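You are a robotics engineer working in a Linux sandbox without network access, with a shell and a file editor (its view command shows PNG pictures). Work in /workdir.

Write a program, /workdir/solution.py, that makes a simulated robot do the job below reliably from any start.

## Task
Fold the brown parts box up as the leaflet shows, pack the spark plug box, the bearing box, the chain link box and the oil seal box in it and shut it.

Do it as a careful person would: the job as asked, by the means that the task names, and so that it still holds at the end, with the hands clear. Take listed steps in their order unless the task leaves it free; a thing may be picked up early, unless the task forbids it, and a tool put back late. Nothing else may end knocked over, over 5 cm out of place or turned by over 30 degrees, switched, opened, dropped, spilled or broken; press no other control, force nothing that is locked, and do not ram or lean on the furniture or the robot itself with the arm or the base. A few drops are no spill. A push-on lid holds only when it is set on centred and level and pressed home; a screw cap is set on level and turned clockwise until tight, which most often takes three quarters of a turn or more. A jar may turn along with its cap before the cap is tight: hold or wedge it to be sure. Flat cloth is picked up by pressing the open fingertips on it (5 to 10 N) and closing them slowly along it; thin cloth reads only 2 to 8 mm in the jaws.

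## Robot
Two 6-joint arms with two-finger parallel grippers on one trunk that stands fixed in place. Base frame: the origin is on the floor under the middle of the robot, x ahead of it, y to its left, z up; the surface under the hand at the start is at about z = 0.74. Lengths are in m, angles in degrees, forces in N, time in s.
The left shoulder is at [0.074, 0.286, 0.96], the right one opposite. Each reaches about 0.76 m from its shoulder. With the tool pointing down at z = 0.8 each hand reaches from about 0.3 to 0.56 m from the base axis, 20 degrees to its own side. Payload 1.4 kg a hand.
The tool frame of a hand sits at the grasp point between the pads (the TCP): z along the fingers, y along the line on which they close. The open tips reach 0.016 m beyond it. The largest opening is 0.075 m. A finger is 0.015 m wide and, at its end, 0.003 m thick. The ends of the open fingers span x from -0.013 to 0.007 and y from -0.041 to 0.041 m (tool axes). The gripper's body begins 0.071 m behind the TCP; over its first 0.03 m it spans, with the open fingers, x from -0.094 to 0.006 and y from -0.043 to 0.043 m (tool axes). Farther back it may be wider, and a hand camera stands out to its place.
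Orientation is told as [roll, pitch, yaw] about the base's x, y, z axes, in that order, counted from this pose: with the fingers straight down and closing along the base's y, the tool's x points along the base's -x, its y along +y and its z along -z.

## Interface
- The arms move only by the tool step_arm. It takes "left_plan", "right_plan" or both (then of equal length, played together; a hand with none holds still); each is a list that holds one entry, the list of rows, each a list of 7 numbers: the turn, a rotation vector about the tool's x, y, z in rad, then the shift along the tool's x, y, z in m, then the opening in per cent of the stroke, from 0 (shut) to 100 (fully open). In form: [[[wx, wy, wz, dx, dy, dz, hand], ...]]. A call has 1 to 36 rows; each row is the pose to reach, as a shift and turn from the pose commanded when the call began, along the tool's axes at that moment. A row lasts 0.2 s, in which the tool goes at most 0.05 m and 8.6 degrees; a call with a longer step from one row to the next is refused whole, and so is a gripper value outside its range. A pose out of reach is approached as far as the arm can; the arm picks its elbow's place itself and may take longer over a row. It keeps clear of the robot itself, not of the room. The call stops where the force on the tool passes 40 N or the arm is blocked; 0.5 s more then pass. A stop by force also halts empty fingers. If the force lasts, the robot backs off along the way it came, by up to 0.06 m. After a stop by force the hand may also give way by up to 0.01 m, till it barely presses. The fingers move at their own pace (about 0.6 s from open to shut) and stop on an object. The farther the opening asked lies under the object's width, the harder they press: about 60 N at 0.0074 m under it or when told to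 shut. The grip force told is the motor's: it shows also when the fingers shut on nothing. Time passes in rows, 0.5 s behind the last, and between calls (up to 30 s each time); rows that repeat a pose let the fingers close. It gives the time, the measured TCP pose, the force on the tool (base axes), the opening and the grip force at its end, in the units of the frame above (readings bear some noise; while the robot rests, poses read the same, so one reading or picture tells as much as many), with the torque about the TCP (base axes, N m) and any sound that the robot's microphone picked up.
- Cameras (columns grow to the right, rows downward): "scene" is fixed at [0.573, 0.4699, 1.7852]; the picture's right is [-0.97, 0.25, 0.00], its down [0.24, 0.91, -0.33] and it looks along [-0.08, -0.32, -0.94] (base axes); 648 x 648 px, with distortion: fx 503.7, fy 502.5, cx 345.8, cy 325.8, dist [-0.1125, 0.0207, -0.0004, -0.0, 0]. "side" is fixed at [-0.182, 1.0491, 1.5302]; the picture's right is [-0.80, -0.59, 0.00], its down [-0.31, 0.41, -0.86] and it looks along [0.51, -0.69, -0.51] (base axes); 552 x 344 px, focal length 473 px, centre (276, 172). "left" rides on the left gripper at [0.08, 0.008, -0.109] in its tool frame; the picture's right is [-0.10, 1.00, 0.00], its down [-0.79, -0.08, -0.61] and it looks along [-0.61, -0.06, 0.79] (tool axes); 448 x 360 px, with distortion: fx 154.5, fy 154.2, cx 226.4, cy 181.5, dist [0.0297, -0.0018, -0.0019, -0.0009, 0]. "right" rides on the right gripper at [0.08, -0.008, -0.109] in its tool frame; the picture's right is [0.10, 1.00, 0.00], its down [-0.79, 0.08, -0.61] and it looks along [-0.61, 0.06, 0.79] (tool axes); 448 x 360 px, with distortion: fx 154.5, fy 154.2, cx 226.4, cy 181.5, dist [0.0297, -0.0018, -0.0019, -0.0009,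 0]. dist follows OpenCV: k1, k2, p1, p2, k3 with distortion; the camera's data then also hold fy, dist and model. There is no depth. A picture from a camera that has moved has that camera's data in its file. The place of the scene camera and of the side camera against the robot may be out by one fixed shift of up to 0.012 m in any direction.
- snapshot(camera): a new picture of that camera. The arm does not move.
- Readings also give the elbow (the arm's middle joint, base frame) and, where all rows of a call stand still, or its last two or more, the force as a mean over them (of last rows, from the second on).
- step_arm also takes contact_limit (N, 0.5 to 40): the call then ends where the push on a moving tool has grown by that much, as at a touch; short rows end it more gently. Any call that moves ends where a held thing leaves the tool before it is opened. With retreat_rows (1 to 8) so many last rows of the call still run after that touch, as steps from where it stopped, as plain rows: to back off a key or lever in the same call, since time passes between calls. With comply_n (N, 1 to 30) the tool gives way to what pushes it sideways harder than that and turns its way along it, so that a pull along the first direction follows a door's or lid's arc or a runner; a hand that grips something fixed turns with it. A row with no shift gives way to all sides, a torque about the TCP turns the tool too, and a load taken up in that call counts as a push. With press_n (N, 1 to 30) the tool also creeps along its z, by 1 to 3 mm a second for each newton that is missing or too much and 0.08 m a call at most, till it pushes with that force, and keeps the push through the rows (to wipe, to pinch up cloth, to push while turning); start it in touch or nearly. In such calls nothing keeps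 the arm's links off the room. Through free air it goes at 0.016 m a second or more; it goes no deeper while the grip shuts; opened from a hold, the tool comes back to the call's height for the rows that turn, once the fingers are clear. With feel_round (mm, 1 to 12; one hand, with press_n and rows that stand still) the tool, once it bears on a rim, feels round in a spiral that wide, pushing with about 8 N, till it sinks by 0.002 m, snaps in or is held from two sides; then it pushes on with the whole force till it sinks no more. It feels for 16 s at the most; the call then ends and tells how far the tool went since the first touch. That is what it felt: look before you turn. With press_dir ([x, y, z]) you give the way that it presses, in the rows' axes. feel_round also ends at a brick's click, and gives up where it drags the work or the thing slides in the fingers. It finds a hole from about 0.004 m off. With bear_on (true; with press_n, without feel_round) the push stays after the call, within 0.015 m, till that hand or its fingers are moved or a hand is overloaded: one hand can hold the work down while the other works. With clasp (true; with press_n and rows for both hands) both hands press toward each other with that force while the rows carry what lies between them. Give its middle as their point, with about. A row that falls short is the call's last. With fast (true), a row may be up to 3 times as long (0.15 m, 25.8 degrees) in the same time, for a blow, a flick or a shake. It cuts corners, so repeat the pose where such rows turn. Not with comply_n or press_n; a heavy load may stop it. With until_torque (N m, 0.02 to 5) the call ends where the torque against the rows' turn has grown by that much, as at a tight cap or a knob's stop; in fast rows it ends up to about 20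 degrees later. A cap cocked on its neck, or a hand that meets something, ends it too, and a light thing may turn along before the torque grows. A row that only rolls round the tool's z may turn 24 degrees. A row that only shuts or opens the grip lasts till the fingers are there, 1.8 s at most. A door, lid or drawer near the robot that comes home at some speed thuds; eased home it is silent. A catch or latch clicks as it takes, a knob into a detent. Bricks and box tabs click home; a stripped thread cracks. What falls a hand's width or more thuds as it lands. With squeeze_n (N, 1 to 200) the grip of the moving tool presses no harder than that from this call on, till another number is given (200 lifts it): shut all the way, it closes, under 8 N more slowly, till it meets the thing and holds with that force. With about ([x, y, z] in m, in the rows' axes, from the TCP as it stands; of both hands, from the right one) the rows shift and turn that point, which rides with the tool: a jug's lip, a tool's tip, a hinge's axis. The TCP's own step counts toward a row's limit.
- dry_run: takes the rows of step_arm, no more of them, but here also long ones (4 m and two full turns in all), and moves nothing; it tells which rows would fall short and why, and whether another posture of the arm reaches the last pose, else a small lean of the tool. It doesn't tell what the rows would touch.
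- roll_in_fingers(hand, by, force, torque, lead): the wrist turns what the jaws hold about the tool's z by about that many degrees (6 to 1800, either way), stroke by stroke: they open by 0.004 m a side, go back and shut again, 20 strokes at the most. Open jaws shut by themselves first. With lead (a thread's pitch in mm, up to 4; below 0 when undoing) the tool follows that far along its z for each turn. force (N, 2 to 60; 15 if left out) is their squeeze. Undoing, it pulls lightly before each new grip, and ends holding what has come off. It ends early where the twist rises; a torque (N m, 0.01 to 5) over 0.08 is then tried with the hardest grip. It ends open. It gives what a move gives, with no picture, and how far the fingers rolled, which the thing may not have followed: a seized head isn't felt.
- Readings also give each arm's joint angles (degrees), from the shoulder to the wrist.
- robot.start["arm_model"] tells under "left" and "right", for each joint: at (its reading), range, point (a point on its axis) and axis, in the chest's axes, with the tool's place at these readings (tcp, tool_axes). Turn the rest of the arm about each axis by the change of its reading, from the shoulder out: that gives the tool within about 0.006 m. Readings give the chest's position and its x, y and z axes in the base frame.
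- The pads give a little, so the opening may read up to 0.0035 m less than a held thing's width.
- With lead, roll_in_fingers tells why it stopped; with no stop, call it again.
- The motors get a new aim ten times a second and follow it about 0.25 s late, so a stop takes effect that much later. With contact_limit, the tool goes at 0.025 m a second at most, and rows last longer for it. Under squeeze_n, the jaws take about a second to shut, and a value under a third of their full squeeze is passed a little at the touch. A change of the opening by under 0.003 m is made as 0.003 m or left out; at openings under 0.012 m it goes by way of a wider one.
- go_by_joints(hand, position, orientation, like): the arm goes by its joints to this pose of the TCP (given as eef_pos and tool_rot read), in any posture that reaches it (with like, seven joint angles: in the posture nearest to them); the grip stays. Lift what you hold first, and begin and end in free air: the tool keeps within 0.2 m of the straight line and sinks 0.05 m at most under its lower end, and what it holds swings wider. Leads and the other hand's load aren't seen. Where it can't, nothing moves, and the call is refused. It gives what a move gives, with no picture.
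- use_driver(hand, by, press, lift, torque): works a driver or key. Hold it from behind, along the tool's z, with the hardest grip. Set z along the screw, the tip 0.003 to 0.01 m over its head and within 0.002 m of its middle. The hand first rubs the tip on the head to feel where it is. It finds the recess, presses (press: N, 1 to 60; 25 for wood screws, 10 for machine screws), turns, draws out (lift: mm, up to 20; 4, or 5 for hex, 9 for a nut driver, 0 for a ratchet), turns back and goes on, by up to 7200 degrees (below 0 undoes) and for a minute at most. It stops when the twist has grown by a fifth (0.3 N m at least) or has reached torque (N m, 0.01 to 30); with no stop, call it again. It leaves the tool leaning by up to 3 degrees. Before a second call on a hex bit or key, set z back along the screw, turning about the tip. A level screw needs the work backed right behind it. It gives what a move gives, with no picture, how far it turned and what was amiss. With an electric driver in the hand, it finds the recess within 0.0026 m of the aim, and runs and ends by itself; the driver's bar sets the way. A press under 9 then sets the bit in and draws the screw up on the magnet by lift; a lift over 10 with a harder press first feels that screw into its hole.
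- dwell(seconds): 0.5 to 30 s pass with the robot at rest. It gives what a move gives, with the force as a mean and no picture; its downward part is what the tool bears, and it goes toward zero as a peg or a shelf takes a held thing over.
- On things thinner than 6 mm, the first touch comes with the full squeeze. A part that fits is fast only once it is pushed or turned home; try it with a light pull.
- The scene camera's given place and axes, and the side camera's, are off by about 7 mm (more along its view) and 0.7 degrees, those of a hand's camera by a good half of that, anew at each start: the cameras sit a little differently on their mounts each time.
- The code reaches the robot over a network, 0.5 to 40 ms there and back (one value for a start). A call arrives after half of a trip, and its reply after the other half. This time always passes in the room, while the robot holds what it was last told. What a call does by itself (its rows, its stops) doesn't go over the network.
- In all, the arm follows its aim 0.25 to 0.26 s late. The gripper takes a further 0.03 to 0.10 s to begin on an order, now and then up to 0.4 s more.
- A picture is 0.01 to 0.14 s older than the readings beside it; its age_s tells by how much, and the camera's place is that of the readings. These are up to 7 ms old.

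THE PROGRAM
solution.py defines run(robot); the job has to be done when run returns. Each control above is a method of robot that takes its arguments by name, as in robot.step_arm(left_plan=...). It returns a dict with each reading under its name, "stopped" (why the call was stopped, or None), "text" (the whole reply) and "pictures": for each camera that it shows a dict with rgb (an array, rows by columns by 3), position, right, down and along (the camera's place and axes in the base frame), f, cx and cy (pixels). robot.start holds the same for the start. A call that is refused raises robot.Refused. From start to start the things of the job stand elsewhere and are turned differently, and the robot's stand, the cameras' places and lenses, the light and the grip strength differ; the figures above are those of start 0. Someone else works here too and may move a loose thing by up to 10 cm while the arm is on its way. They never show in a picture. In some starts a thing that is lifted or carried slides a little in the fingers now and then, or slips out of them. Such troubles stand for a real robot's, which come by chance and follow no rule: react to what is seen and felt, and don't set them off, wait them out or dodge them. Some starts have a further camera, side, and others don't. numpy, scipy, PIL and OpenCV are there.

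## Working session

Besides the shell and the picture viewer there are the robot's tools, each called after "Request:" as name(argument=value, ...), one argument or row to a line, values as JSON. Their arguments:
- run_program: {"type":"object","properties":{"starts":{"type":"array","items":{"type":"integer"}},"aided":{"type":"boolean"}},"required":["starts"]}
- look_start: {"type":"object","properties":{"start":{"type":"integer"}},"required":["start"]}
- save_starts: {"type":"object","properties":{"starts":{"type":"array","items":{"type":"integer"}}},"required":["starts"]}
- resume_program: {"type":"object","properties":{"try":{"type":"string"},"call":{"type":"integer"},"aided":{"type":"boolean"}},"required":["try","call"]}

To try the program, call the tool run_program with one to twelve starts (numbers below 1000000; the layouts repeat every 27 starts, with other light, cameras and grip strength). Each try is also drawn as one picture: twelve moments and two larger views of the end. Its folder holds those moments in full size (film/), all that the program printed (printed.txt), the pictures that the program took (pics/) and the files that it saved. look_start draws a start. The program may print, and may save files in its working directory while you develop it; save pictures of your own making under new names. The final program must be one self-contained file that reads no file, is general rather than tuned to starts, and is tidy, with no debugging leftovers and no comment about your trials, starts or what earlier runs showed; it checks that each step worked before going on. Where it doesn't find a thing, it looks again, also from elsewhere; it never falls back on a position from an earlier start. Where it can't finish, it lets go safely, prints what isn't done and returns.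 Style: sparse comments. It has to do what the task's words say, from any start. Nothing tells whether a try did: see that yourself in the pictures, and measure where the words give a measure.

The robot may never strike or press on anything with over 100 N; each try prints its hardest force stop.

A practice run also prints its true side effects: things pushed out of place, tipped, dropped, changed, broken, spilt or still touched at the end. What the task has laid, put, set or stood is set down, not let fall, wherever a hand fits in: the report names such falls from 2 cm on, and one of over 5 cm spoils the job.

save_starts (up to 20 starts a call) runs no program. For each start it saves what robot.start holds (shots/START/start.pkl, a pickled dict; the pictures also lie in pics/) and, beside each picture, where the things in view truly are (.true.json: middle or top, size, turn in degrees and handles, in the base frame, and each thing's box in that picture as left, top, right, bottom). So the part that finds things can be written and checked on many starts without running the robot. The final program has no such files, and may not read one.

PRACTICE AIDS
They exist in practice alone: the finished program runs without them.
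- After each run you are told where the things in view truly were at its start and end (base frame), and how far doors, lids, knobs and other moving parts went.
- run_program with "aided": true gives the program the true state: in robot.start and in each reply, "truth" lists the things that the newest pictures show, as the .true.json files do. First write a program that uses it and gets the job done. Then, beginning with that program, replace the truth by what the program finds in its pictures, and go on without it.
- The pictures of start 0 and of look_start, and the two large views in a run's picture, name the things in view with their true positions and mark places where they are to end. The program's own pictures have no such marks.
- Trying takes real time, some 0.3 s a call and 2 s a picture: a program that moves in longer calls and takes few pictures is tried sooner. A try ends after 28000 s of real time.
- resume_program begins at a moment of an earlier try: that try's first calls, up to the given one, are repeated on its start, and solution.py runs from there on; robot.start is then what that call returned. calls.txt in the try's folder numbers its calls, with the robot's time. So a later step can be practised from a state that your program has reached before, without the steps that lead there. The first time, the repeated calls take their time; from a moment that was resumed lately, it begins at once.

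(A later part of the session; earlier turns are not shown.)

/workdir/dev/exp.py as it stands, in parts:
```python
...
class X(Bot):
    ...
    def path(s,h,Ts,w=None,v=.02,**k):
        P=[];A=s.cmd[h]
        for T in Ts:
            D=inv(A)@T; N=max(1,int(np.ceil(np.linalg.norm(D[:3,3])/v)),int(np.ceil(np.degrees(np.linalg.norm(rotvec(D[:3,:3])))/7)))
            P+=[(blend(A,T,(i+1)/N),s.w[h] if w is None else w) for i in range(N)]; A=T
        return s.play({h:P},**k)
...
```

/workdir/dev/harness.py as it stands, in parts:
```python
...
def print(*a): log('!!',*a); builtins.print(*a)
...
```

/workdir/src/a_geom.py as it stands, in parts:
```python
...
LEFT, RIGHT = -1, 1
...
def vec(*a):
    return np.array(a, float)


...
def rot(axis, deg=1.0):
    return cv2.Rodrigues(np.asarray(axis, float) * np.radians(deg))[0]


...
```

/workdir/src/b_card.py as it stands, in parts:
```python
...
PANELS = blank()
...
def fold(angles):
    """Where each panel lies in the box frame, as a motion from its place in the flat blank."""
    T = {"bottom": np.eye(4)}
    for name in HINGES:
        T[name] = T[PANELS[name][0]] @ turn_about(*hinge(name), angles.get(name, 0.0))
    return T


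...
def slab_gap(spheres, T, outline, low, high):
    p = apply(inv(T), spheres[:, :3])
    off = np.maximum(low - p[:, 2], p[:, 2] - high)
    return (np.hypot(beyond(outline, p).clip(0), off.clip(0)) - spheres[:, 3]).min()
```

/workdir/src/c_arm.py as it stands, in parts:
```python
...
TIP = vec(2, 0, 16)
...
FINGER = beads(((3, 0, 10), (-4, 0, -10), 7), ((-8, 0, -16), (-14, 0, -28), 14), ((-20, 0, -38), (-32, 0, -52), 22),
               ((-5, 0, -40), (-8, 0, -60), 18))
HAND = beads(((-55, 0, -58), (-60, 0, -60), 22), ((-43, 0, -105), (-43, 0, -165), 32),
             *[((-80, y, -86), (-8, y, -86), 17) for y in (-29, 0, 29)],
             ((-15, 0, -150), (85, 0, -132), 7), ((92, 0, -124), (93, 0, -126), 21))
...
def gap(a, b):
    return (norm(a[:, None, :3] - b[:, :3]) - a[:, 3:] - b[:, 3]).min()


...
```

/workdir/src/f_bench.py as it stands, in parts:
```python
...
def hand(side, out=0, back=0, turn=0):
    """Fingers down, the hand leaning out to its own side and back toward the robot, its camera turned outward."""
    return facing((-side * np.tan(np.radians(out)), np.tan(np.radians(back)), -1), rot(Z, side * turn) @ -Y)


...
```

View /tmp/m.png

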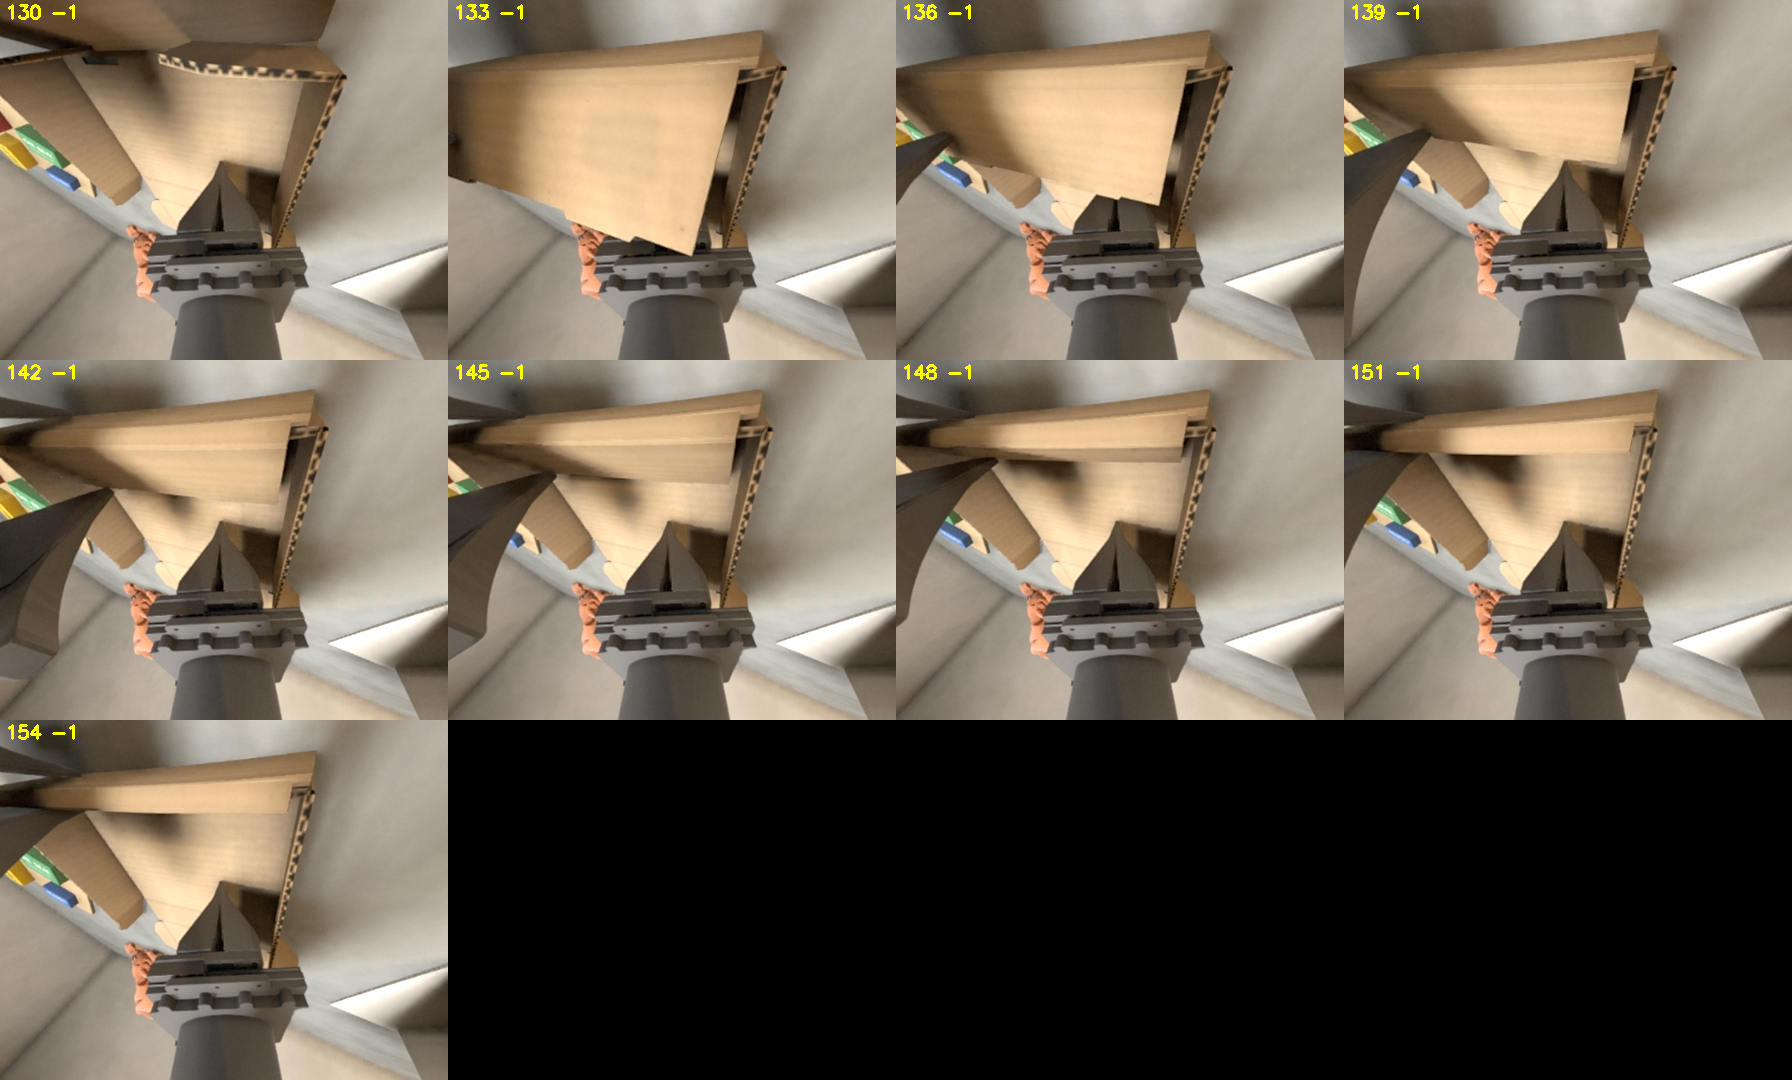

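```bash
cd /workdir; for r in runs/038* runs/043* runs/046*; do echo == $r; cat $r/log.txt 2>/dev/null | cut -c1-250 | grep -A14 -w "up" | head -24; done | head -90; sed -n 1,200p dev/lab.py | grep -n "def W" -A4
```

```text
== runs/038_start0
79 t=142.0 up goal[ 49.6 -73.7  96.6] tip[ 53.5 -92.4  96. ] F[  5. -13.   4.] w0.0 box[468.  52. 740.] -94.8 t0 inner=10.2 top=11.0 front=69.0 Rfe=87 Rs=87 Lfe=87 Ls=87 Rbe=-34 Lbe=-31
81 t=143.4 60 goal[ 51.  -51.   80.4] tip[ 52.1 -55.6  79.3] F[ 4. -7.  5.] w59.6 box[476.  51. 740.] -90.0 t0 inner=12.5 top=22.3 front=90.5 Rfe=90 Rs=87 Lfe=90 Ls=87 Rbe=-34 Lbe=-31
83 t=144.6 88 goal[ 55.  -29.5  60.9] tip[ 53.6 -40.7  58.4] F[  2. -10.   7.] w59.6 box[476.  51. 740.] -90.0 t0 inner=16.4 top=68.0 front=90.6 Rfe=94 Rs=87 Lfe=94 Ls=87 Rbe=-34 Lbe=-31
85 t=145.9 105 goal[ 55.  -22.4  43. ] tip[ 53.8 -26.2  41.2] F[ 1. -3.  6.] w56.4 box[476.  51. 740.] -90.0 t0 inner=17.2 top=91.5 front=90.6 Rfe=94 Rs=90 Lfe=94 Ls=90 Rbe=-34 Lbe=-31
87 t=147.1 135 goal[ 54.6 -32.5  23. ] tip[ 51.9 -29.6  22.3] F[-1.  1.  6.] w46.8 box[476.  51. 740.] -90.0 t0 inner=32.6 top=98.1 front=90.3 Rfe=93 Rs=90 Lfe=93 Ls=90 Rbe=-34 Lbe=-31
89 t=148.1 160 goal[ 55.  -49.   12.1] tip[ 50.8 -44.8  13.2] F[-2.  4.  3.] w29.6 box[476.  51. 740.] -90.0 t0 inner=55.2 top=97.9 front=90.3 Rfe=92 Rs=90 Lfe=92 Ls=90 Rbe=-34 Lbe=-31
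91 t=149.6 180 goal[ 55.  -61.7   9.1] tip[ 51.4 -55.6  10.6] F[ 2.  0. 10.] w19.2 box[476.  51. 740.] -90.0 t0 inner=82.8 top=83.1 front=88.7 Rfe=90 Rs=90 Lfe=90 Ls=90 Rbe=-34 Lbe=-31
93 t=151.5 pinch goal[ 55.  -68.3  10. ] tip[ 53.9 -63.3  10.4] F[ 3. -5.  6.] w19.2 box[476.  51. 740.] -90.0 t0 inner=83.7 top=82.4 front=88.7 Rfe=90 Rs=90 Lfe=90 Ls=90 Rbe=-34 Lbe=-31
CHECKPOINT pinched call 93
95 t=153.1 pinch60 goal[ 55.  -68.5  10. ] tip[ 54.  -67.4  10.6] F[-1. -1.  9.] w9.2 box[476.  51. 740.] -90.0 t0 inner=110.0 top=70.1 front=89.9 Rfe=90 Rs=90 Lfe=90 Ls=90 Rbe=-34 Lbe=-31
97 t=154.3 pull5 goal[ 55. -63.   8.] tip[ 55.3 -63.5   3.8] F[1. 2. 0.] w20.4 box[476.  51. 740.] -90.0 t0 inner=108.8 top=69.6 front=89.8 Rfe=90 Rs=90 Lfe=90 Ls=90 Rbe=-34 Lbe=-31
99 t=155.4 pull10 goal[ 55.  -62.8   8. ] tip[ 55.7 -64.8   3.4] F[-0.  7.  2.] w20.4 box[476.  51. 740.] -90.0 t0 inner=108.8 top=69.6 front=89.8 Rfe=90 Rs=90 Lfe=90 Ls=90 Rbe=-34 Lbe=-31
101 t=156.6 pull16 goal[ 55. -63.   8.] tip[ 55.4 -66.8   2.8] F[2. 9. 5.] w20.8 box[476.  51. 740.] -90.0 t0 inner=108.8 top=69.6 front=89.8 Rfe=90 Rs=90 Lfe=90 Ls=90 Rbe=-34 Lbe=-31
103 t=157.8 open goal[ 55.  -59.8  10. ] tip[ 57.  -67.1   6.4] F[ 4. -5.  2.] w39.6 box[476.  51. 740.] -90.0 t0 inner=108.8 top=69.5 front=89.8 Rfe=90 Rs=90 Lfe=90 Ls=90 Rbe=-34 Lbe=-31
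107 t=159.1 up goal[ 55.  -68.3 100. ] tip[ 54.  -67.8  98.7] F[-1.  2. -3.] w39.6 box[476.  51. 740.] -90.0 t0 inner=108.7 top=69.5 front=89.8 Rfe=90 Rs=90 Lfe=90 Ls=90 Rbe=-34 Lbe=-31
CHECKPOINT rolled call 107
== runs/043_start0
116 t=167.8 up goal[ 55. -68. 100.] tip[ 54.2 -65.9  99.1] F[-0.  1. -3.] w30.4 box[474.  43. 740.] -91.1 t0 inner=99.2 top=79.9 front=89.5 Rfe=90? Rs=91 Lfe=90 Ls=90 Rbe=-34 Lbe=-31
CHECKPOINT seated call 116
== runs/046_start19
79 t=138.2 up goal[ 49.6 -74.5  96.6] tip[ 50.8 -90.7  97.1] F[  3. -13.   4.] w0.0 box[473.  54. 740.] -92.4 t0 inner=10.1 top=10.8 front=68.5 Rfe=87 Rs=82 Lfe=87 Ls=86 Rbe=-29 Lbe=-38
81 t=139.6 60 goal[ 52.5 -46.1  80.4] tip[ 52.  -48.8  81.5] F[ 5. -7.  5.] w60.4 box[478.  53. 740.] -89.7 t0 inner=13.6 top=24.5 front=90.6 Rfe=92 Rs=82 Lfe=91 Ls=86 Rbe=-29 Lbe=-38
83 t=140.8 88 goal[ 55.  -29.5  60.9] tip[ 52.8 -33.8  59.1] F[ 4. -9.  4.] w60.2 box[478.  53. 740.] -89.7 t0 inner=16.6 top=66.8 front=90.9 Rfe=98 Rs=85 Lfe=98 Ls=86 Rbe=-29 Lbe=-38
85 t=142.2 105 goal[ 55.  -22.   43.1] tip[ 52.4 -27.2  41.5] F[-0. -1.  6.] w57.2 box[478.  53. 740.] -89.7 t0 inner=45.3 top=67.0 front=90.6 Rfe=95 Rs=86 Lfe=95 Ls=86 Rbe=-29 Lbe=-38
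87 t=143.3 135 goal[ 55.  -33.   22.9] tip[ 51.  -32.1  21.8] F[1. 1. 6.] w45.8 box[478.  53. 740.] -89.7 t0 inner=48.9 top=86.1 front=90.2 Rfe=93 Rs=89 Lfe=93 Ls=89 Rbe=-29 Lbe=-38
89 t=144.8 160 goal[ 55.  -48.7  12.2] tip[ 51.2 -46.1  11.3] F[-3.  8.  1.] w30.2 box[478.  53. 740.] -89.7 t0 inner=61.4 top=96.3 front=88.8 Rfe=90 Rs=90 Lfe=90 Ls=90 Rbe=-29 Lbe=-38
91 t=145.8 180 goal[ 55.  -62.6   9. ] tip[ 52.5 -55.6  10.3] F[-3.  7.  3.] w17.3 box[478.  53. 740.] -89.7 t0 inner=90.6 top=78.0 front=88.9 Rfe=90 Rs=90 Lfe=90 Ls=90 Rbe=-29 Lbe=-38
CHECKPOINT 180 call 91
93 t=147.2 rock0 goal[ 55.  -68.4  10. ] tip[ 53.3 -65.2  10.6] F[ 3. -5.  0.] w9.7 box[478.  53. 740.] -89.8 t0 inner=108.7 top=69.8 front=89.8 Rfe=90 Rs=90 Lfe=90 Ls=90 Rbe=-29 Lbe=-38
95 t=148.4 rock6 goal[ 52.8 -63.7  10.2] tip[ 51.8 -66.3  11.6] F[-9. 14. -0.] w10.2 box[475.  49. 743.] -91.2 t2 inner=110.6 top=68.9 front=89.8 Rfe=90 Rs=90 Lfe=90 Ls=90 Rbe=-29 Lbe=-38
97 t=149.7 rock-6 goal[ 54.4 -67.3   9.6] tip[ 53.  -67.5   9.7] F[ 5. -8.  3.] w8.6 box[474.  48. 740.] -91.7 t0 inner=104.8 top=75.6 front=90.4 Rfe=90 Rs=90 Lfe=90 Ls=90 Rbe=-29 Lbe=-38
   SOUND 98 step_arm heard: click, click
   # 98 ['heard: click, click'] [array([-2.,  3., 28.]), array([-16.,  -7.,  10.])]
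99 t=151.1 rock-12 goal[ 49.6 -76.5   5. ] tip[ 52.4 -74.2   9.7] F[  6. -17.  10.] w10.6 box[480.  46. 742.] -89.3 t2 inner=100.0 top=80.5 front=90.6 Rfe=90 Rs=90 Lfe=90 Ls=90 back=2 Rbe=-28 Lbe=-38
101 t=152.5 rock-18 goal[ 50.8 -90.7   3.9] tip[ 52.5 -87.   11.2] F[ -1. -15.  12.] w14.5 box[499.  46. 745.] -86.8 t4 inner=92.4 top=88.2 front=90.6 Rfe=90 Rs=90 Lfe=90 Ls=90 back=4 Rbe=-28 Lbe=-38
--
108 t=157.0 up goal[ 55. -68. 100.] tip[ 53.3 -64.1 100.8] F[-0.  1. -2.] w30.2 box[501.  44. 740.] -85.9 t0 inner=104.3 top=74.6 front=89.7 Rfe=90 Rs=89 Lfe=90 Ls=89 Rbe=-28 Lbe=-38
CHECKPOINT rolled call 108
88:    def W(s,p,R,tip=TIP,w=None,push=(0,0,0),v=150): return Way(apply(s.B,p),s.B[:3,:3]@R,tip,w,s.B[:3,:3]@vec(*push),v)
89-    def go(s,side,*ways,**k): s.move({side:ways},**k)
90-    def hop(s,side,way):
91-        s.travel(side,way)
92-        if s.least>0: log('   route short',round(s.least))
```

```bash
cd /workdir; for r in runs/038* runs/046*; do echo == $r; cat $r/log.txt | cut -c1-250 | head -40 | sed 's/goal.*box/box/' | cut -c1-150; tail -22 $r/solution.py | cut -c1-200; done
```

```text
== runs/038_start0
79 t=142.0 up box[468.  52. 740.] -94.8 t0 inner=10.2 top=11.0 front=69.0 Rfe=87 Rs=87 Lfe=87 Ls=87 Rbe=-34 Lbe=-31
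81 t=143.4 60 box[476.  51. 740.] -90.0 t0 inner=12.5 top=22.3 front=90.5 Rfe=90 Rs=87 Lfe=90 Ls=87 Rbe=-34 Lbe=-31
83 t=144.6 88 box[476.  51. 740.] -90.0 t0 inner=16.4 top=68.0 front=90.6 Rfe=94 Rs=87 Lfe=94 Ls=87 Rbe=-34 Lbe=-31
85 t=145.9 105 box[476.  51. 740.] -90.0 t0 inner=17.2 top=91.5 front=90.6 Rfe=94 Rs=90 Lfe=94 Ls=90 Rbe=-34 Lbe=-31
87 t=147.1 135 box[476.  51. 740.] -90.0 t0 inner=32.6 top=98.1 front=90.3 Rfe=93 Rs=90 Lfe=93 Ls=90 Rbe=-34 Lbe=-31
89 t=148.1 160 box[476.  51. 740.] -90.0 t0 inner=55.2 top=97.9 front=90.3 Rfe=92 Rs=90 Lfe=92 Ls=90 Rbe=-34 Lbe=-31
91 t=149.6 180 box[476.  51. 740.] -90.0 t0 inner=82.8 top=83.1 front=88.7 Rfe=90 Rs=90 Lfe=90 Ls=90 Rbe=-34 Lbe=-31
93 t=151.5 pinch box[476.  51. 740.] -90.0 t0 inner=83.7 top=82.4 front=88.7 Rfe=90 Rs=90 Lfe=90 Ls=90 Rbe=-34 Lbe=-31
CHECKPOINT pinched call 93
95 t=153.1 pinch60 box[476.  51. 740.] -90.0 t0 inner=110.0 top=70.1 front=89.9 Rfe=90 Rs=90 Lfe=90 Ls=90 Rbe=-34 Lbe=-31
97 t=154.3 pull5 box[476.  51. 740.] -90.0 t0 inner=108.8 top=69.6 front=89.8 Rfe=90 Rs=90 Lfe=90 Ls=90 Rbe=-34 Lbe=-31
99 t=155.4 pull10 box[476.  51. 740.] -90.0 t0 inner=108.8 top=69.6 front=89.8 Rfe=90 Rs=90 Lfe=90 Ls=90 Rbe=-34 Lbe=-31
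101 t=156.6 pull16 box[476.  51. 740.] -90.0 t0 inner=108.8 top=69.6 front=89.8 Rfe=90 Rs=90 Lfe=90 Ls=90 Rbe=-34 Lbe=-31
103 t=157.8 open box[476.  51. 740.] -90.0 t0 inner=108.8 top=69.5 front=89.8 Rfe=90 Rs=90 Lfe=90 Ls=90 Rbe=-34 Lbe=-31
107 t=159.1 up box[476.  51. 740.] -90.0 t0 inner=108.7 top=69.5 front=89.8 Rfe=90 Rs=90 Lfe=90 Ls=90 Rbe=-34 Lbe=-31
CHECKPOINT rolled call 107
import sys
sys.path.insert(0,'/workdir/dev')
from prim import *
def run(robot):
    b=Lab(robot,0,('035','lifted'))
    try: roll(b,RIGHT); b.ck('rolled')
    finally: b.save()
== runs/046_start19
CHECKPOINT lifted call 76
79 t=138.2 up box[473.  54. 740.] -92.4 t0 inner=10.1 top=10.8 front=68.5 Rfe=87 Rs=82 Lfe=87 Ls=86 Rbe=-29 Lbe=-38
81 t=139.6 60 box[478.  53. 740.] -89.7 t0 inner=13.6 top=24.5 front=90.6 Rfe=92 Rs=82 Lfe=91 Ls=86 Rbe=-29 Lbe=-38
83 t=140.8 88 box[478.  53. 740.] -89.7 t0 inner=16.6 top=66.8 front=90.9 Rfe=98 Rs=85 Lfe=98 Ls=86 Rbe=-29 Lbe=-38
85 t=142.2 105 box[478.  53. 740.] -89.7 t0 inner=45.3 top=67.0 front=90.6 Rfe=95 Rs=86 Lfe=95 Ls=86 Rbe=-29 Lbe=-38
87 t=143.3 135 box[478.  53. 740.] -89.7 t0 inner=48.9 top=86.1 front=90.2 Rfe=93 Rs=89 Lfe=93 Ls=89 Rbe=-29 Lbe=-38
89 t=144.8 160 box[478.  53. 740.] -89.7 t0 inner=61.4 top=96.3 front=88.8 Rfe=90 Rs=90 Lfe=90 Ls=90 Rbe=-29 Lbe=-38
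91 t=145.8 180 box[478.  53. 740.] -89.7 t0 inner=90.6 top=78.0 front=88.9 Rfe=90 Rs=90 Lfe=90 Ls=90 Rbe=-29 Lbe=-38
CHECKPOINT 180 call 91
93 t=147.2 rock0 box[478.  53. 740.] -89.8 t0 inner=108.7 top=69.8 front=89.8 Rfe=90 Rs=90 Lfe=90 Ls=90 Rbe=-29 Lbe=-38
95 t=148.4 rock6 box[475.  49. 743.] -91.2 t2 inner=110.6 top=68.9 front=89.8 Rfe=90 Rs=90 Lfe=90 Ls=90 Rbe=-29 Lbe=-38
97 t=149.7 rock-6 box[474.  48. 740.] -91.7 t0 inner=104.8 top=75.6 front=90.4 Rfe=90 Rs=90 Lfe=90 Ls=90 Rbe=-29 Lbe=-38
   SOUND 98 step_arm heard: click, click
   # 98 ['heard: click, click'] [array([-2.,  3., 28.]), array([-16.,  -7.,  10.])]
99 t=151.1 rock-12 box[480.  46. 742.] -89.3 t2 inner=100.0 top=80.5 front=90.6 Rfe=90 Rs=90 Lfe=90 Ls=90 back=2 Rbe=-28 Lbe=-38
101 t=152.5 rock-18 box[499.  46. 745.] -86.8 t4 inner=92.4 top=88.2 front=90.6 Rfe=90 Rs=90 Lfe=90 Ls=90 back=4 Rbe=-28 Lbe=-38
103 t=154.3 rock0 box[501.  44. 740.] -85.9 t0 inner=105.7 top=74.6 front=90.4 Rfe=90 Rs=89 Lfe=90 Ls=89 Rbe=-28 Lbe=-38
105 t=155.9 open box[501.  44. 740.] -85.9 t0 inner=104.3 top=74.6 front=89.7 Rfe=90 Rs=89 Lfe=90 Ls=89 Rbe=-28 Lbe=-38
108 t=157.0 up box[501.  44. 740.] -85.9 t0 inner=104.3 top=74.6 front=89.7 Rfe=90 Rs=89 Lfe=90 Ls=89 Rbe=-28 Lbe=-38
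CHECKPOINT rolled call 108
import sys
sys.path.insert(0,'/workdir/dev')
from prim import *
def run(robot):
    b=Lab(robot,19,('045','tilted'))
    try:
        b.go(RIGHT,b.W((130,-110,110),hand(14,5,RIGHT,45)),b.W((55,-195,90),hand(14,5,RIGHT,90)))
        hold(b,LEFT,-36,20,22,N=30,turn=0); b.ck('lifted')
        roll(b,RIGHT); b.ck('rolled')
    except Failed as e: log(e)
    finally: b.save()
```

```bash
cd /workdir; grep -l "pushed" runs/0[2-4]*/log.txt; for r in $(grep -l " pushed " runs/0[2-4]*/log.txt | head -4); do echo == $r; cut -c1-250 $r | sed 's/goal.*box/box/' | sed 's/box.* t[0-9]* //' | cut -c1-120 | head -24; tail -8 $(dirname $r)/solution.py | cut -c1-200; done
```

```text
runs/029_start0/log.txt
runs/030_start0/log.txt
runs/034_start0/log.txt
runs/045_start19/log.txt
runs/045_start23/log.txt
== runs/029_start0/log.txt
5 t=8.8 dragged 
  seat [150.4  -1.6  -1.8]
10 t=21.6 lift40 Rs=40
12 t=23.1 off Rs=16
14 t=28.6 138 Rfe=-23 Rs=146 Rbe=-23
18 t=35.1 off Rfe=-34 Rs=88 Rbe=-34
  seat [-146.7   -0.1   -2.6]
24 t=50.5 lift40 Rfe=-34 Rs=88 Ls=38 Rbe=-34
26 t=52.1 off Rfe=-34 Rs=88 Ls=15 Rbe=-34
28 t=57.3 138 Rfe=-34 Rs=88 Lfe=-11 Ls=141 Rbe=-34 Lbe=-11
32 t=63.6 off Rfe=-34 Rs=88 Lfe=-6 Ls=81 Rbe=-34 Lbe=-6
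CHECKPOINT sides call 32
37 t=72.9 ear30 Rfe=-34 Rs=88 Lfe=26 Ls=81 Rbe=-34 Lbe=-6?
39 t=74.1 ear60 Rfe=-34 Rs=88 Lfe=61 Ls=79 Rbe=-34 Lbe=-6?
41 t=75.5 ear90 Rfe=-34 Rs=88 Lfe=95 Ls=80 Rbe=-34 Lbe=-6?
43 t=77.3 ear150 Rfe=-34 Rs=88 Lfe=145 Ls=73 Rbe=-34 Lbe=-6
47 t=82.5 off Rfe=-34 Rs=88 Lfe=80 Ls=68 Rbe=-34 Lbe=-6?
49 t=86.3 pushed Rfe=-34 Rs=88 Lfe=80 Ls=90 Rbe=-34 Lbe=-6
51 t=87.7 off Rfe=-34 Rs=88 Lfe=80 Ls=81 Rbe=-34 Lbe=-6
   body 175 at row 0/12
57 t=98.3 ear30 Rfe=29 Rs=82 Lfe=80 Ls=81 Rbe=-34? Lbe=-6
59 t=99.5 ear60 Rfe=65 Rs=82 Lfe=80 Ls=81 Rbe=-34? Lbe=-6
61 t=100.9 ear90 Rfe=91 Rs=83 Lfe=80 Ls=81 Rbe=-34? Lbe=-6
63 t=102.9 ear150 Rfe=147 Rs=87 Lfe=80 Ls=81 Rbe=-34 Lbe=-6
    b.rep('ears',cams=('left','right','scene','side')); b.ck('ears')
def run(robot):
    b=Lab(robot,0)
    try:
        for s in (LEFT,RIGHT): b.hop(s,b.W((s*150,0,130),hand(10,10,s)))
        drag(b,flat_pose(470,52,-82))
        seq(b)
    finally: b.save()
== runs/030_start0/log.txt
80 t=120.8 grip Rfe=82 Rs=79 Lfe=80 Ls=81 Rbe=-33 Lbe=-6
83 t=124.2 tilted front=47 Rfe=81 Rs=81 Lfe=80? Ls=81 Rbe=-33 Lbe=-6
86 t=128.7 down front=20 Rfe=81 Rs=80 Lfe=79 Ls=81 Rbe=-33 Lbe=-6
88 t=131.9 pushed front=19 Rfe=81 Rs=81 Lfe=79 Ls=81 Rbe=-33 Lbe=-6
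90 t=133.1 off front=19 Rfe=81 Rs=81 Lfe=79 Ls=81 Rbe=-33 Lbe=-6
CHECKPOINT lifted call 92
95 t=145.5 up inner=6 top=7 front=84 Rfe=88 Rs=81 Lfe=88 Ls=78 Rbe=-33? Lbe=-6
97 t=146.9 60 inner=14 top=33 front=93 Rfe=108 Rs=81 Lfe=102 Ls=78 Rbe=-33? Lbe=-6
99 t=147.8 88 inner=23 top=55 front=93 Rfe=108 Rs=81 Lfe=107 Ls=81 Rbe=-33 Lbe=-6
101 t=148.8 ease inner=15 top=46 front=91 Rfe=97 Rs=82 Lfe=97 Ls=82 Rbe=-33 Lbe=-6
104 t=150.0 105 inner=72 top=34 front=91 Rfe=94 Rs=82 Lfe=94 Ls=82 Rbe=-33 Lbe=-6
107 t=151.8 150 inner=90 top=36 front=91 Rfe=93 Rs=84 Lfe=93 Ls=84 Rbe=-33 Lbe=-6
109 t=154.6 170 inner=111 top=37 front=89 Rfe=90 Rs=85 Lfe=90 Ls=85 Rbe=-33 Lbe=-6
112 t=156.5 pinch inner=115 top=49 front=90 Rfe=90 Rs=87 Lfe=90 Ls=87 Rbe=-33 Lbe=-6
115 t=159.1 open inner=98 top=39 front=87 Rfe=89 Rs=87 Lfe=89 Ls=87 Rbe=-33 Lbe=-6
119 t=160.3 up inner=65 top=26 front=51 Rfe=85 Rs=87 Lfe=80 Ls=81 Rbe=-33 Lbe=-6
CHECKPOINT rolled call 119
    tilt(b,RIGHT,-1); b.expect(front=18); upright(b,RIGHT)
    b.go(RIGHT,b.W((130,-110,110),hand(14,5,RIGHT,45)),b.W((55,-195,90),hand(14,5,RIGHT,90)))
    hold(b,LEFT,-48,10,26,N=25,turn=0); b.ck('lifted')
    roll(b,RIGHT); b.ck('rolled')
def run(robot):
    b=Lab(robot,0,('029','ears'))
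    try: seq(b)
    finally: b.save()
== runs/034_start0/log.txt
5 t=8.8 dragged 
  seat [151.6  -0.7  -2.3]
10 t=21.6 lift40 Rs=41
12 t=23.1 off Rs=16
14 t=28.7 138 Rfe=-25 Rs=147 Rbe=-25
18 t=35.2 off Rfe=-34 Rs=88 Rbe=-34
  seat [-145.9    0.6   -2.1]
24 t=50.5 lift40 Rfe=-34 Rs=88 Ls=40 Rbe=-34
26 t=52.3 off Rfe=-34 Rs=88 Ls=16 Rbe=-34
28 t=57.7 138 Rfe=-34 Rs=88 Lfe=-21 Ls=145 Rbe=-34 Lbe=-21
32 t=64.3 off Rfe=-34 Rs=88 Lfe=-31 Ls=87 Rbe=-34 Lbe=-31
CHECKPOINT sides call 32
37 t=75.4 ear90 Rfe=-34 Rs=88 Lfe=93 Ls=85 Rbe=-34 Lbe=-31?
39 t=77.4 ear160 Rfe=-34 Rs=88 Lfe=155 Ls=81 Rbe=-34 Lbe=-31
43 t=83.0 off Rfe=-34 Rs=88 Lfe=87 Ls=81 Rbe=-34 Lbe=-31?
45 t=86.8 pushed Rfe=-34 Rs=88 Lfe=87 Ls=92 Rbe=-34 Lbe=-31
47 t=88.2 off Rfe=-34 Rs=88 Lfe=87 Ls=88 Rbe=-34 Lbe=-31
53 t=100.6 ear90 Rfe=93 Rs=86 Lfe=87 Ls=88 Rbe=-34? Lbe=-31
55 t=102.8 ear160 Rfe=154 Rs=85 Lfe=87 Ls=88 Rbe=-34 Lbe=-31
59 t=108.4 off Rfe=86 Rs=82 Lfe=87 Ls=88 Rbe=-34? Lbe=-31
61 t=112.2 pushed Rfe=86 Rs=92 Lfe=87 Ls=88 Rbe=-34 Lbe=-31
63 t=113.6 off Rfe=86 Rs=89 Lfe=87 Ls=88 Rbe=-34 Lbe=-31
CHECKPOINT ears call 63
68 t=121.2 grip Rfe=86 Rs=90 Lfe=87 Ls=88 Rbe=-34 Lbe=-31
    roll(b,RIGHT); b.ck('rolled')
def run(robot):
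    b=Lab(robot,0)
    try:
        for s in (LEFT,RIGHT): b.hop(s,b.W((s*150,0,130),hand(10,10,s)))
        drag(b,flat_pose(470,52,-82))
        seq(b)
    finally: b.save()
== runs/045_start19/log.txt
5 t=9.6 dragged 
  seat [153.8  -1.4  -0.2]
10 t=22.3 lift40 Rs=39
12 t=24.2 off Rs=14
14 t=29.6 138 Rfe=-22 Rs=146 Rbe=-22
18 t=34.2 off Rfe=-28 Rs=82 Rbe=-28
  seat [-146.5    0.3   -1.4]
24 t=49.5 lift40 Rfe=-28 Rs=81 Ls=40 Rbe=-28
26 t=51.3 off Rfe=-28 Rs=81 Ls=16 Rbe=-28
28 t=56.9 138 Rfe=-28 Rs=81 Lfe=-35 Ls=150 Rbe=-28 Lbe=-35
32 t=61.7 off Rfe=-28 Rs=81 Lfe=-38 Ls=86 Rbe=-28 Lbe=-38
CHECKPOINT sides call 32
37 t=72.8 ear90 Rfe=-28? Rs=81 Lfe=92 Ls=84 Rbe=-28 Lbe=-38?
39 t=74.8 ear160 Rfe=-28? Rs=81 Lfe=156 Ls=82 Rbe=-28 Lbe=-38
43 t=80.4 off Rfe=-28? Rs=81 Lfe=87 Ls=82 Rbe=-28 Lbe=-38?
45 t=84.2 pushed Rfe=-28? Rs=81 Lfe=87 Ls=90 Rbe=-28 Lbe=-38
47 t=85.6 off Rfe=-28 Rs=81 Lfe=87 Ls=86 Rbe=-28 Lbe=-38
53 t=97.9 ear90 Rfe=90 Rs=80 Lfe=87 Ls=86 Rbe=-28? Lbe=-38
55 t=99.9 ear160 Rfe=156 Rs=80 Lfe=87 Ls=86 Rbe=-28 Lbe=-38
59 t=105.4 off Rfe=88 Rs=80 Lfe=87 Ls=86 Rbe=-28? Lbe=-38
61 t=109.3 pushed Rfe=88 Rs=90 Lfe=87 Ls=86 Rbe=-28 Lbe=-38
63 t=110.7 off Rfe=88 Rs=82 Lfe=87 Ls=86 Rbe=-28 Lbe=-38
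CHECKPOINT ears call 63
68 t=117.8 grip Rfe=88 Rs=89 Lfe=87 Ls=86 Rbe=-28 Lbe=-38
        unhold(b,40); hold(b,RIGHT,35,45,18,N=15)
        ear(b,LEFT,-1); upright(b,LEFT); unhold(b)
        b.move({RIGHT:[b.W((150,-60,100),hand(10,10,RIGHT))],LEFT:[b.W((-70,10,100),hand(20,10,LEFT))]})
        hold(b,LEFT,-35,45,18,N=15); ear(b,RIGHT,-1); upright(b,RIGHT); b.ck('ears')
        unhold(b,100); b.go(LEFT,b.W((-170,0,130),hand(15,10,LEFT)))
        tilt(b,RIGHT,-1,60); b.ck('tilted')
    except Failed as e: log(e)
    finally: b.save()
```

```bash
cd /workdir; for r in 061_start2 061_start12; do cut -c1-150 runs/$r/log.txt | grep -v "stops so far" | sed -n 1,42p; done
```

```text
0 t=0 cpu=2 FIND THE BLANK
 3 first_sight box(545,144,31) err(16,-18,0.5) m 34
 4 calibrate box(545,144,31) err(16,-18,0.5) m 32
 19 calibrate box(545,144,31) err(16,-18,0.5) m 33
  calib [ 0.6 -1.9  2.3 -1.9  1.1 -0.7] [ 3. -2.  0.] [-0.1 -0.5  0.4  0.8  1.5  2. ] [ 3. -0. -4.] box(524,149,30) err(1,-3,-0.0) items 4
19 t=35 cpu=6 LAY THE BLANK READY
   place [ 475.  124. -100.] 2.7s
 24 stay box(524,149,30) err(1,-4,-0.0) m 50 34 26 [0 1 1] [1 1 2]
   lean off 24 right 9
 28 drag box(494,154,16) err(2,-3,-0.6) m 46 29 49 [-1  1 -1] [ 0 -1  1]
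   place [ 475.  124. -100.] 2.9s
 33 stay box(494,154,16) err(2,-3,-0.6) m 51 32 24 [0 1 0] [0 0 1]
 37 drag box(461,144,1) err(3,-2,-0.5) m 47 30 52 [-2  1  1] [ 0 -3  1]
   place [ 475.  124. -100.] 2.8s
 42 stay box(460,144,0) err(2,-2,-0.5) m 54 43 25 [1 1 2] [0 0 1]
 46 drag box(434,138,-20) err(3,-1,-0.3) m 51 31 43 [0 2 1] [-1 -3  1]
   place [ 475.  124. -100.] 2.1s
 51 stay box(434,138,-20) err(2,-1,-0.3) m 52 43 28 [1 0 3] [0 1 0]
 55 drag box(429,122,-43) err(3,-0,-0.0) m 48 29 42 [-1  1  0] [-2 -3  1]
   place [ 475.  124. -100.] 2.2s
 60 stay box(429,121,-43) err(3,-1,0.1) m 49 33 36 [0 0 2] [0 0 1]
 64 drag box(451,119,-80) err(3,2,-0.2) m 42 30 35 [-1  2 -1] [-1 -1  0]
 67 calibrate box(451,120,-80) err(2,1,-0.2) m 70
   no sight 81 -1
 98 calibrate box(451,120,-80) err(2,2,-0.2) m 69
  calib [ 0.9 -0.3 -0.4 -0.7  0.5 -1.1] [-2.  3. -1.] [ 0.2 -0.1  0.3  0.3  1.8  2.5] [ 2. -2. -1.] box(451,119,-80) err(3,1,-0.4) items 4
98 t=162 cpu=40 FOLD THE RIGHT SIDE
   place [ 475.  108. -100.] 1.8s
 103 stay box(451,119,-80) err(4,1,-0.3) m 49 26 30 [-1 -1  1] [0 0 0]
 107 drag box(465,109,-90) err(3,2,-0.6) m 43 27 30 [0 0 0] [ 0 -2  0]
 111 stay box(465,109,-90) err(3,2,-0.6) m 62 31 [1 1 1]
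 117 fold_side box(465,109,-90) err(3,2,-0.7) Rs=15/16 m 58 24 [1 0 1]
 122 fold_side box(465,109,-90) err(3,2,-0.8) Rs=82/81 Rfe=-35/-31 Rbe=-33/-32 m 79 46 [0 1 2]
122 t=202 cpu=46 FOLD THE LEFT SIDE
 126 stay box(465,109,-90) err(3,2,-0.8) Rs=83/81 Rfe=-34/-31 Rbe=-33/-32 m 53 33 [ 0 -1  2]
 132 fold_side box(466,110,-90) err(3,2,-0.9) Ls=15/14 Rs=83/81 Rfe=-34/-31 Rbe=-33/-32 m 37 24 [1 0 1]
 137 fold_side box(466,112,-90) err(1,1,-0.9) Ls=83/82 Lfe=-35/-35 Lbe=-34/-36 Rs=82/81 Rfe=-34/-31 Rbe=-33/-32 m 84 44 [0 0 1]
137 t=231 cpu=49 FOLD THE LEFT FRONT EAR
 141 stay box(467,111,-90) err(2,1,-0.9) Ls=82/82 Lfe=-36/-35 Lbe=-34 Rs=82/81 Rfe=-34/-31 Rbe=-34/-32 m 89 53 [-2 -1  3]
 147 fold_ear box(468,113,-90) err(2,2,-0.8) Ls=83/82 Lfe=83/81 Lbe=-35 Rs=81/81 Rfe=-34/-31 Rbe=-34/-32 m 71 48 [-1  0  0]
147 t=250 cpu=50 FOLD THE RIGHT FRONT EAR
 151 stay box(468,112,-90) err(3,2,-0.7) Ls=83/82 Lfe=83/81 Lbe=-36/-36 Rs=82/81 Rfe=-33/-31 Rbe=-33 m 66 85 [-2  0  4]
0 t=0 cpu=1 FIND THE BLANK
 3 first_sight box(418,215,-157) err(-3,18,-0.4) m 49
 4 calibrate box(418,215,-157) err(-3,18,-0.4) m 49
 19 calibrate box(418,215,-157) err(-3,18,-0.4) m 51
  calib [-0.9 -0.2 -0.   1.9 -2.7 -2.5] [ 9. -2. -1.] [-0.3 -0.9  1.6 -2.9 -0.2  2.4] [-6. -2.  0.] box(411,227,-157) err(-1,4,0.4) items 4
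19 t=33 cpu=6 LAY THE BLANK READY
   place [460.  76. -90.] 1.9s
 24 stay box(411,227,-157) err(-2,4,0.4) m 33 29 46 [0 0 0] [-2  1 -1]
 28 drag box(444,140,-127) err(1,6,0.2) m 30 32 34 [-1  1 -1] [ 0 -1 -1]
   place [460.  76. -90.] 1.4s
 33 stay box(443,140,-127) err(1,5,0.1) m 41 37 34 [-1  0  0] [2 0 0]
 37 drag box(463,85,-100) err(3,4,0.6) m 41 26 31 [-1  0 -1] [ 2 -1  1]
 40 calibrate box(463,85,-100) err(3,5,0.5) m 65
   no sight 69 1
 71 calibrate box(463,85,-100) err(3,5,0.5) m 65
  calib [-0.6  0.3  0.7  1.3 -2.5 -2.6] [7. 6. 2.] [ 1.5 -0.5  3.6 -5.6  0.5  4.3] [-3. -9.  9.] box(455,91,-101) err(-1,-5,0.5) items 4
71 t=118 cpu=22 FOLD THE RIGHT SIDE
   place [460.  92. -90.] 1.3s
 76 stay box(454,91,-101) err(-1,-5,0.4) m 38 24 28 [0 0 0] [2 0 2]
 80 drag box(458,92,-96) err(-2,-4,1.0) m 34 23 30 [ 0 -1  0] [1 1 1]
 84 stay box(457,91,-97) err(-1,-5,0.3) m 43 32 [1 1 1]
 90 fold_side box(457,91,-97) err(-1,-5,0.3) Rs=15/17 m 36 22 [2 0 2]
 95 fold_side box(458,90,-97) err(-1,-5,0.2) Rs=82/82 Rfe=-35/-35 Rbe=-35/-35 m 52 47 [0 1 3]
95 t=158 cpu=27 FOLD THE LEFT SIDE
 99 stay box(458,92,-97) err(-2,-5,-0.0) Rs=83/82 Rfe=-35/-35 Rbe=-35/-35 m 40 41 [ 1 -1  1]
 105 fold_side box(458,91,-97) err(-1,-4,0.1) Ls=14/12 Rs=83/82 Rfe=-35/-35 Rbe=-35/-35 m 42 25 [1 0 2]
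 110 fold_side box(458,92,-97) err(-2,-5,0.1) Ls=83/82 Lfe=-35/-34 Lbe=-34/-34 Rs=83/82 Rfe=-36/-35 Rbe=-36/-35 m 65 55 [ 1 -1  3]
110 t=188 cpu=31 FOLD THE LEFT FRONT EAR
 114 stay box(458,92,-97) err(-2,-4,0.1) Ls=83/82 Lfe=-34/-34 Lbe=-34 Rs=83/82 Rfe=-36/-35 Rbe=-37/-35 m 68 60 [ 0 -1  3]
 120 fold_ear box(458,92,-97) err(-2,-5,0.3) Ls=83/81 Lfe=85/82 Lbe=-34 Rs=83/82 Rfe=-36/-35 Rbe=-37/-35 m 48 46 [ 0 -2 -1]
120 t=206 cpu=32 FOLD THE RIGHT FRONT EAR
 124 stay box(458,92,-97) err(-1,-5,0.3) Ls=83/81 Lfe=84/82 Lbe=-35/-33 Rs=83/82 Rfe=-36/-35 Rbe=-37 m 53 75 [1 4 4]
 130 fold_ear box(458,91,-97) err(-0,-5,0.4) Ls=84/81 Lfe=84/82 Lbe=-35/-33 Rs=82/82 Rfe=80/80 Rbe=-37 m 35 53 [1 3 0]
130 t=226 cpu=34 LOCK THE FRONT WALL
 134 stay box(459,93,-97) err(-2,-5,0.1) Ls=84/81 Lfe=84/82 Lbe=-35 Rs=82/82 Rfe=81/80 Rbe=-37/-35 m 79 45 [0 3 0]
 141 tip_over box(477,105,-97) err(-2,-4,0.6) front=9/7 Ls=83/80 Lfe=84/81 Lbe=-33 Rs=82/82 Rfe=80/80 Rbe=-36/-35 m 76 51 [-1  4 -1]
 145 stay box(477,103,-97) err(1,-4,1.3) front=9/7 Ls=82/80 Lfe=83/81 Lbe=-34/-32 Rs=83/82 Rfe=81/80 Rbe=-37 m 47 48 [0 7 1]
 163 roll_front box(483,102,-93) err(-1,-5,0.6) front=52/52 top=69/36 inner=22/71 Ls=82/81 Lfe=83/82 Lbe=-33/-31 Rs=83/82 Rfe=81/81 Rbe=-37/-35 m 43 4
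!! lock the front wall: the front wall's tabs aren't home
163 t=287 cpu=38 LOCK THE FRONT WALL
 170 inspect box(484,103,-93) err(-2,-4,0.6) front=51/52 top=71/36 inner=24/71 Ls=82/81 Lfe=83/82 Lbe=-32/-31 Rs=84 Rfe=81/81 Rbe=-37 m 116
 176 inspect box(484,103,-93) err(-2,-5,0.6) front=51/52 top=71/36 inner=33/71 Ls=82/81 Lfe=87/82 Lbe=-30/-31 Rs=82/82 Rfe=85/81 Rbe=-33/-35 m 114 102
```

```bash
cd /workdir; cat > /tmp/clr.py <<'E'
import sys; sys.path[:0]=['/workdir/src']
from i_shut import *
np.set_printoptions(precision=0,suppress=True,linewidth=200)
def tool(p,R,w=0):
    S=np.vstack([FINGER+(0,w/2,0,0),FINGER-(0,w/2,0,0),HAND,(-43,0,-205,45)]); return np.c_[(S[:,:3]-TIP)@R.T+p,S[:,3]]
def cgap(S,A,names): F=fold(A); return min(slab_gap(S,F[n],PANELS[n][3],0,3) for n in names)
if __name__=='__main__':
  roll=[{'front':a,'top':t,'inner':i} for a,t,i in [(30,0,0),(45,5,5),(55,10,10),(68,10,10),(80,10,10),(90,10,10),(90,25,15),(90,45,15),(90,70,17),(90,90,17),(90,90,40)]]
  Rr=hand(RIGHT,16,3,90)
  for p,post in [((-36,20),(22,10,0)),((-36,20),(22,5,45)),((-36,25),(22,5,60)),((-30,25),(22,3,75)),((-30,25),(22,3,90)),((-20,25),(25,0,75)),((-10,25),(28,0,75))]:
    S=tool(vec(*p,3),hand(LEFT,*post))
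    print(p,post,vec(*[cgap(S,A,['front','top','inner']) for A in roll]),'side',round(cgap(S,{('side',LEFT):90},[('side',LEFT)])),'hands',
          vec(*[gap(S,tool(vec(55,y,z),rot(X,k)@Rr,w)) for y,z,w,k in[(-60,60,60,0),(-50,40,57,0),(-56,22,46,0),(-68,10,10,0),(-68,10,10,-16)]]))
E
python /tmp/clr.py
```

```text
(-36, 20) (22, 10, 0) [68. 37. 10. -9. -1. 17. 32. 19. 15. 20. 37.] side 14 hands [64. 51. 44. 48. 25.]
(-36, 20) (22, 5, 45) [83. 74. 59. 44. 35. 31. 19. 15. 17. 23. 32.] side 24 hands [52. 40. 35. 39. 13.]
(-36, 25) (22, 5, 60) [88. 88. 85. 70. 50. 32. 16. 12. 21. 26. 41.] side 25 hands [38. 32. 27. 34.  4.]
(-30, 25) (22, 3, 75) [88. 88. 88. 70. 48. 30. 13.  9. 21. 26. 39.] side 32 hands [ 17.  11.  14.  22. -11.]
(-30, 25) (22, 3, 90) [86. 86. 86. 66. 44. 25.  9.  5. 15. 22. 37.] side 32 hands [  3.  -1.  -6.   1. -27.]
(-20, 25) (25, 0, 75) [89. 88. 88. 75. 53. 35. 19. 13. 24. 28. 41.] side 37 hands [21. 16. 19. 26. -6.]
(-10, 25) (28, 0, 75) [89. 88. 88. 75. 54. 35. 19. 13. 24. 28. 41.] side 39 hands [20. 16. 18. 26. -7.]
```

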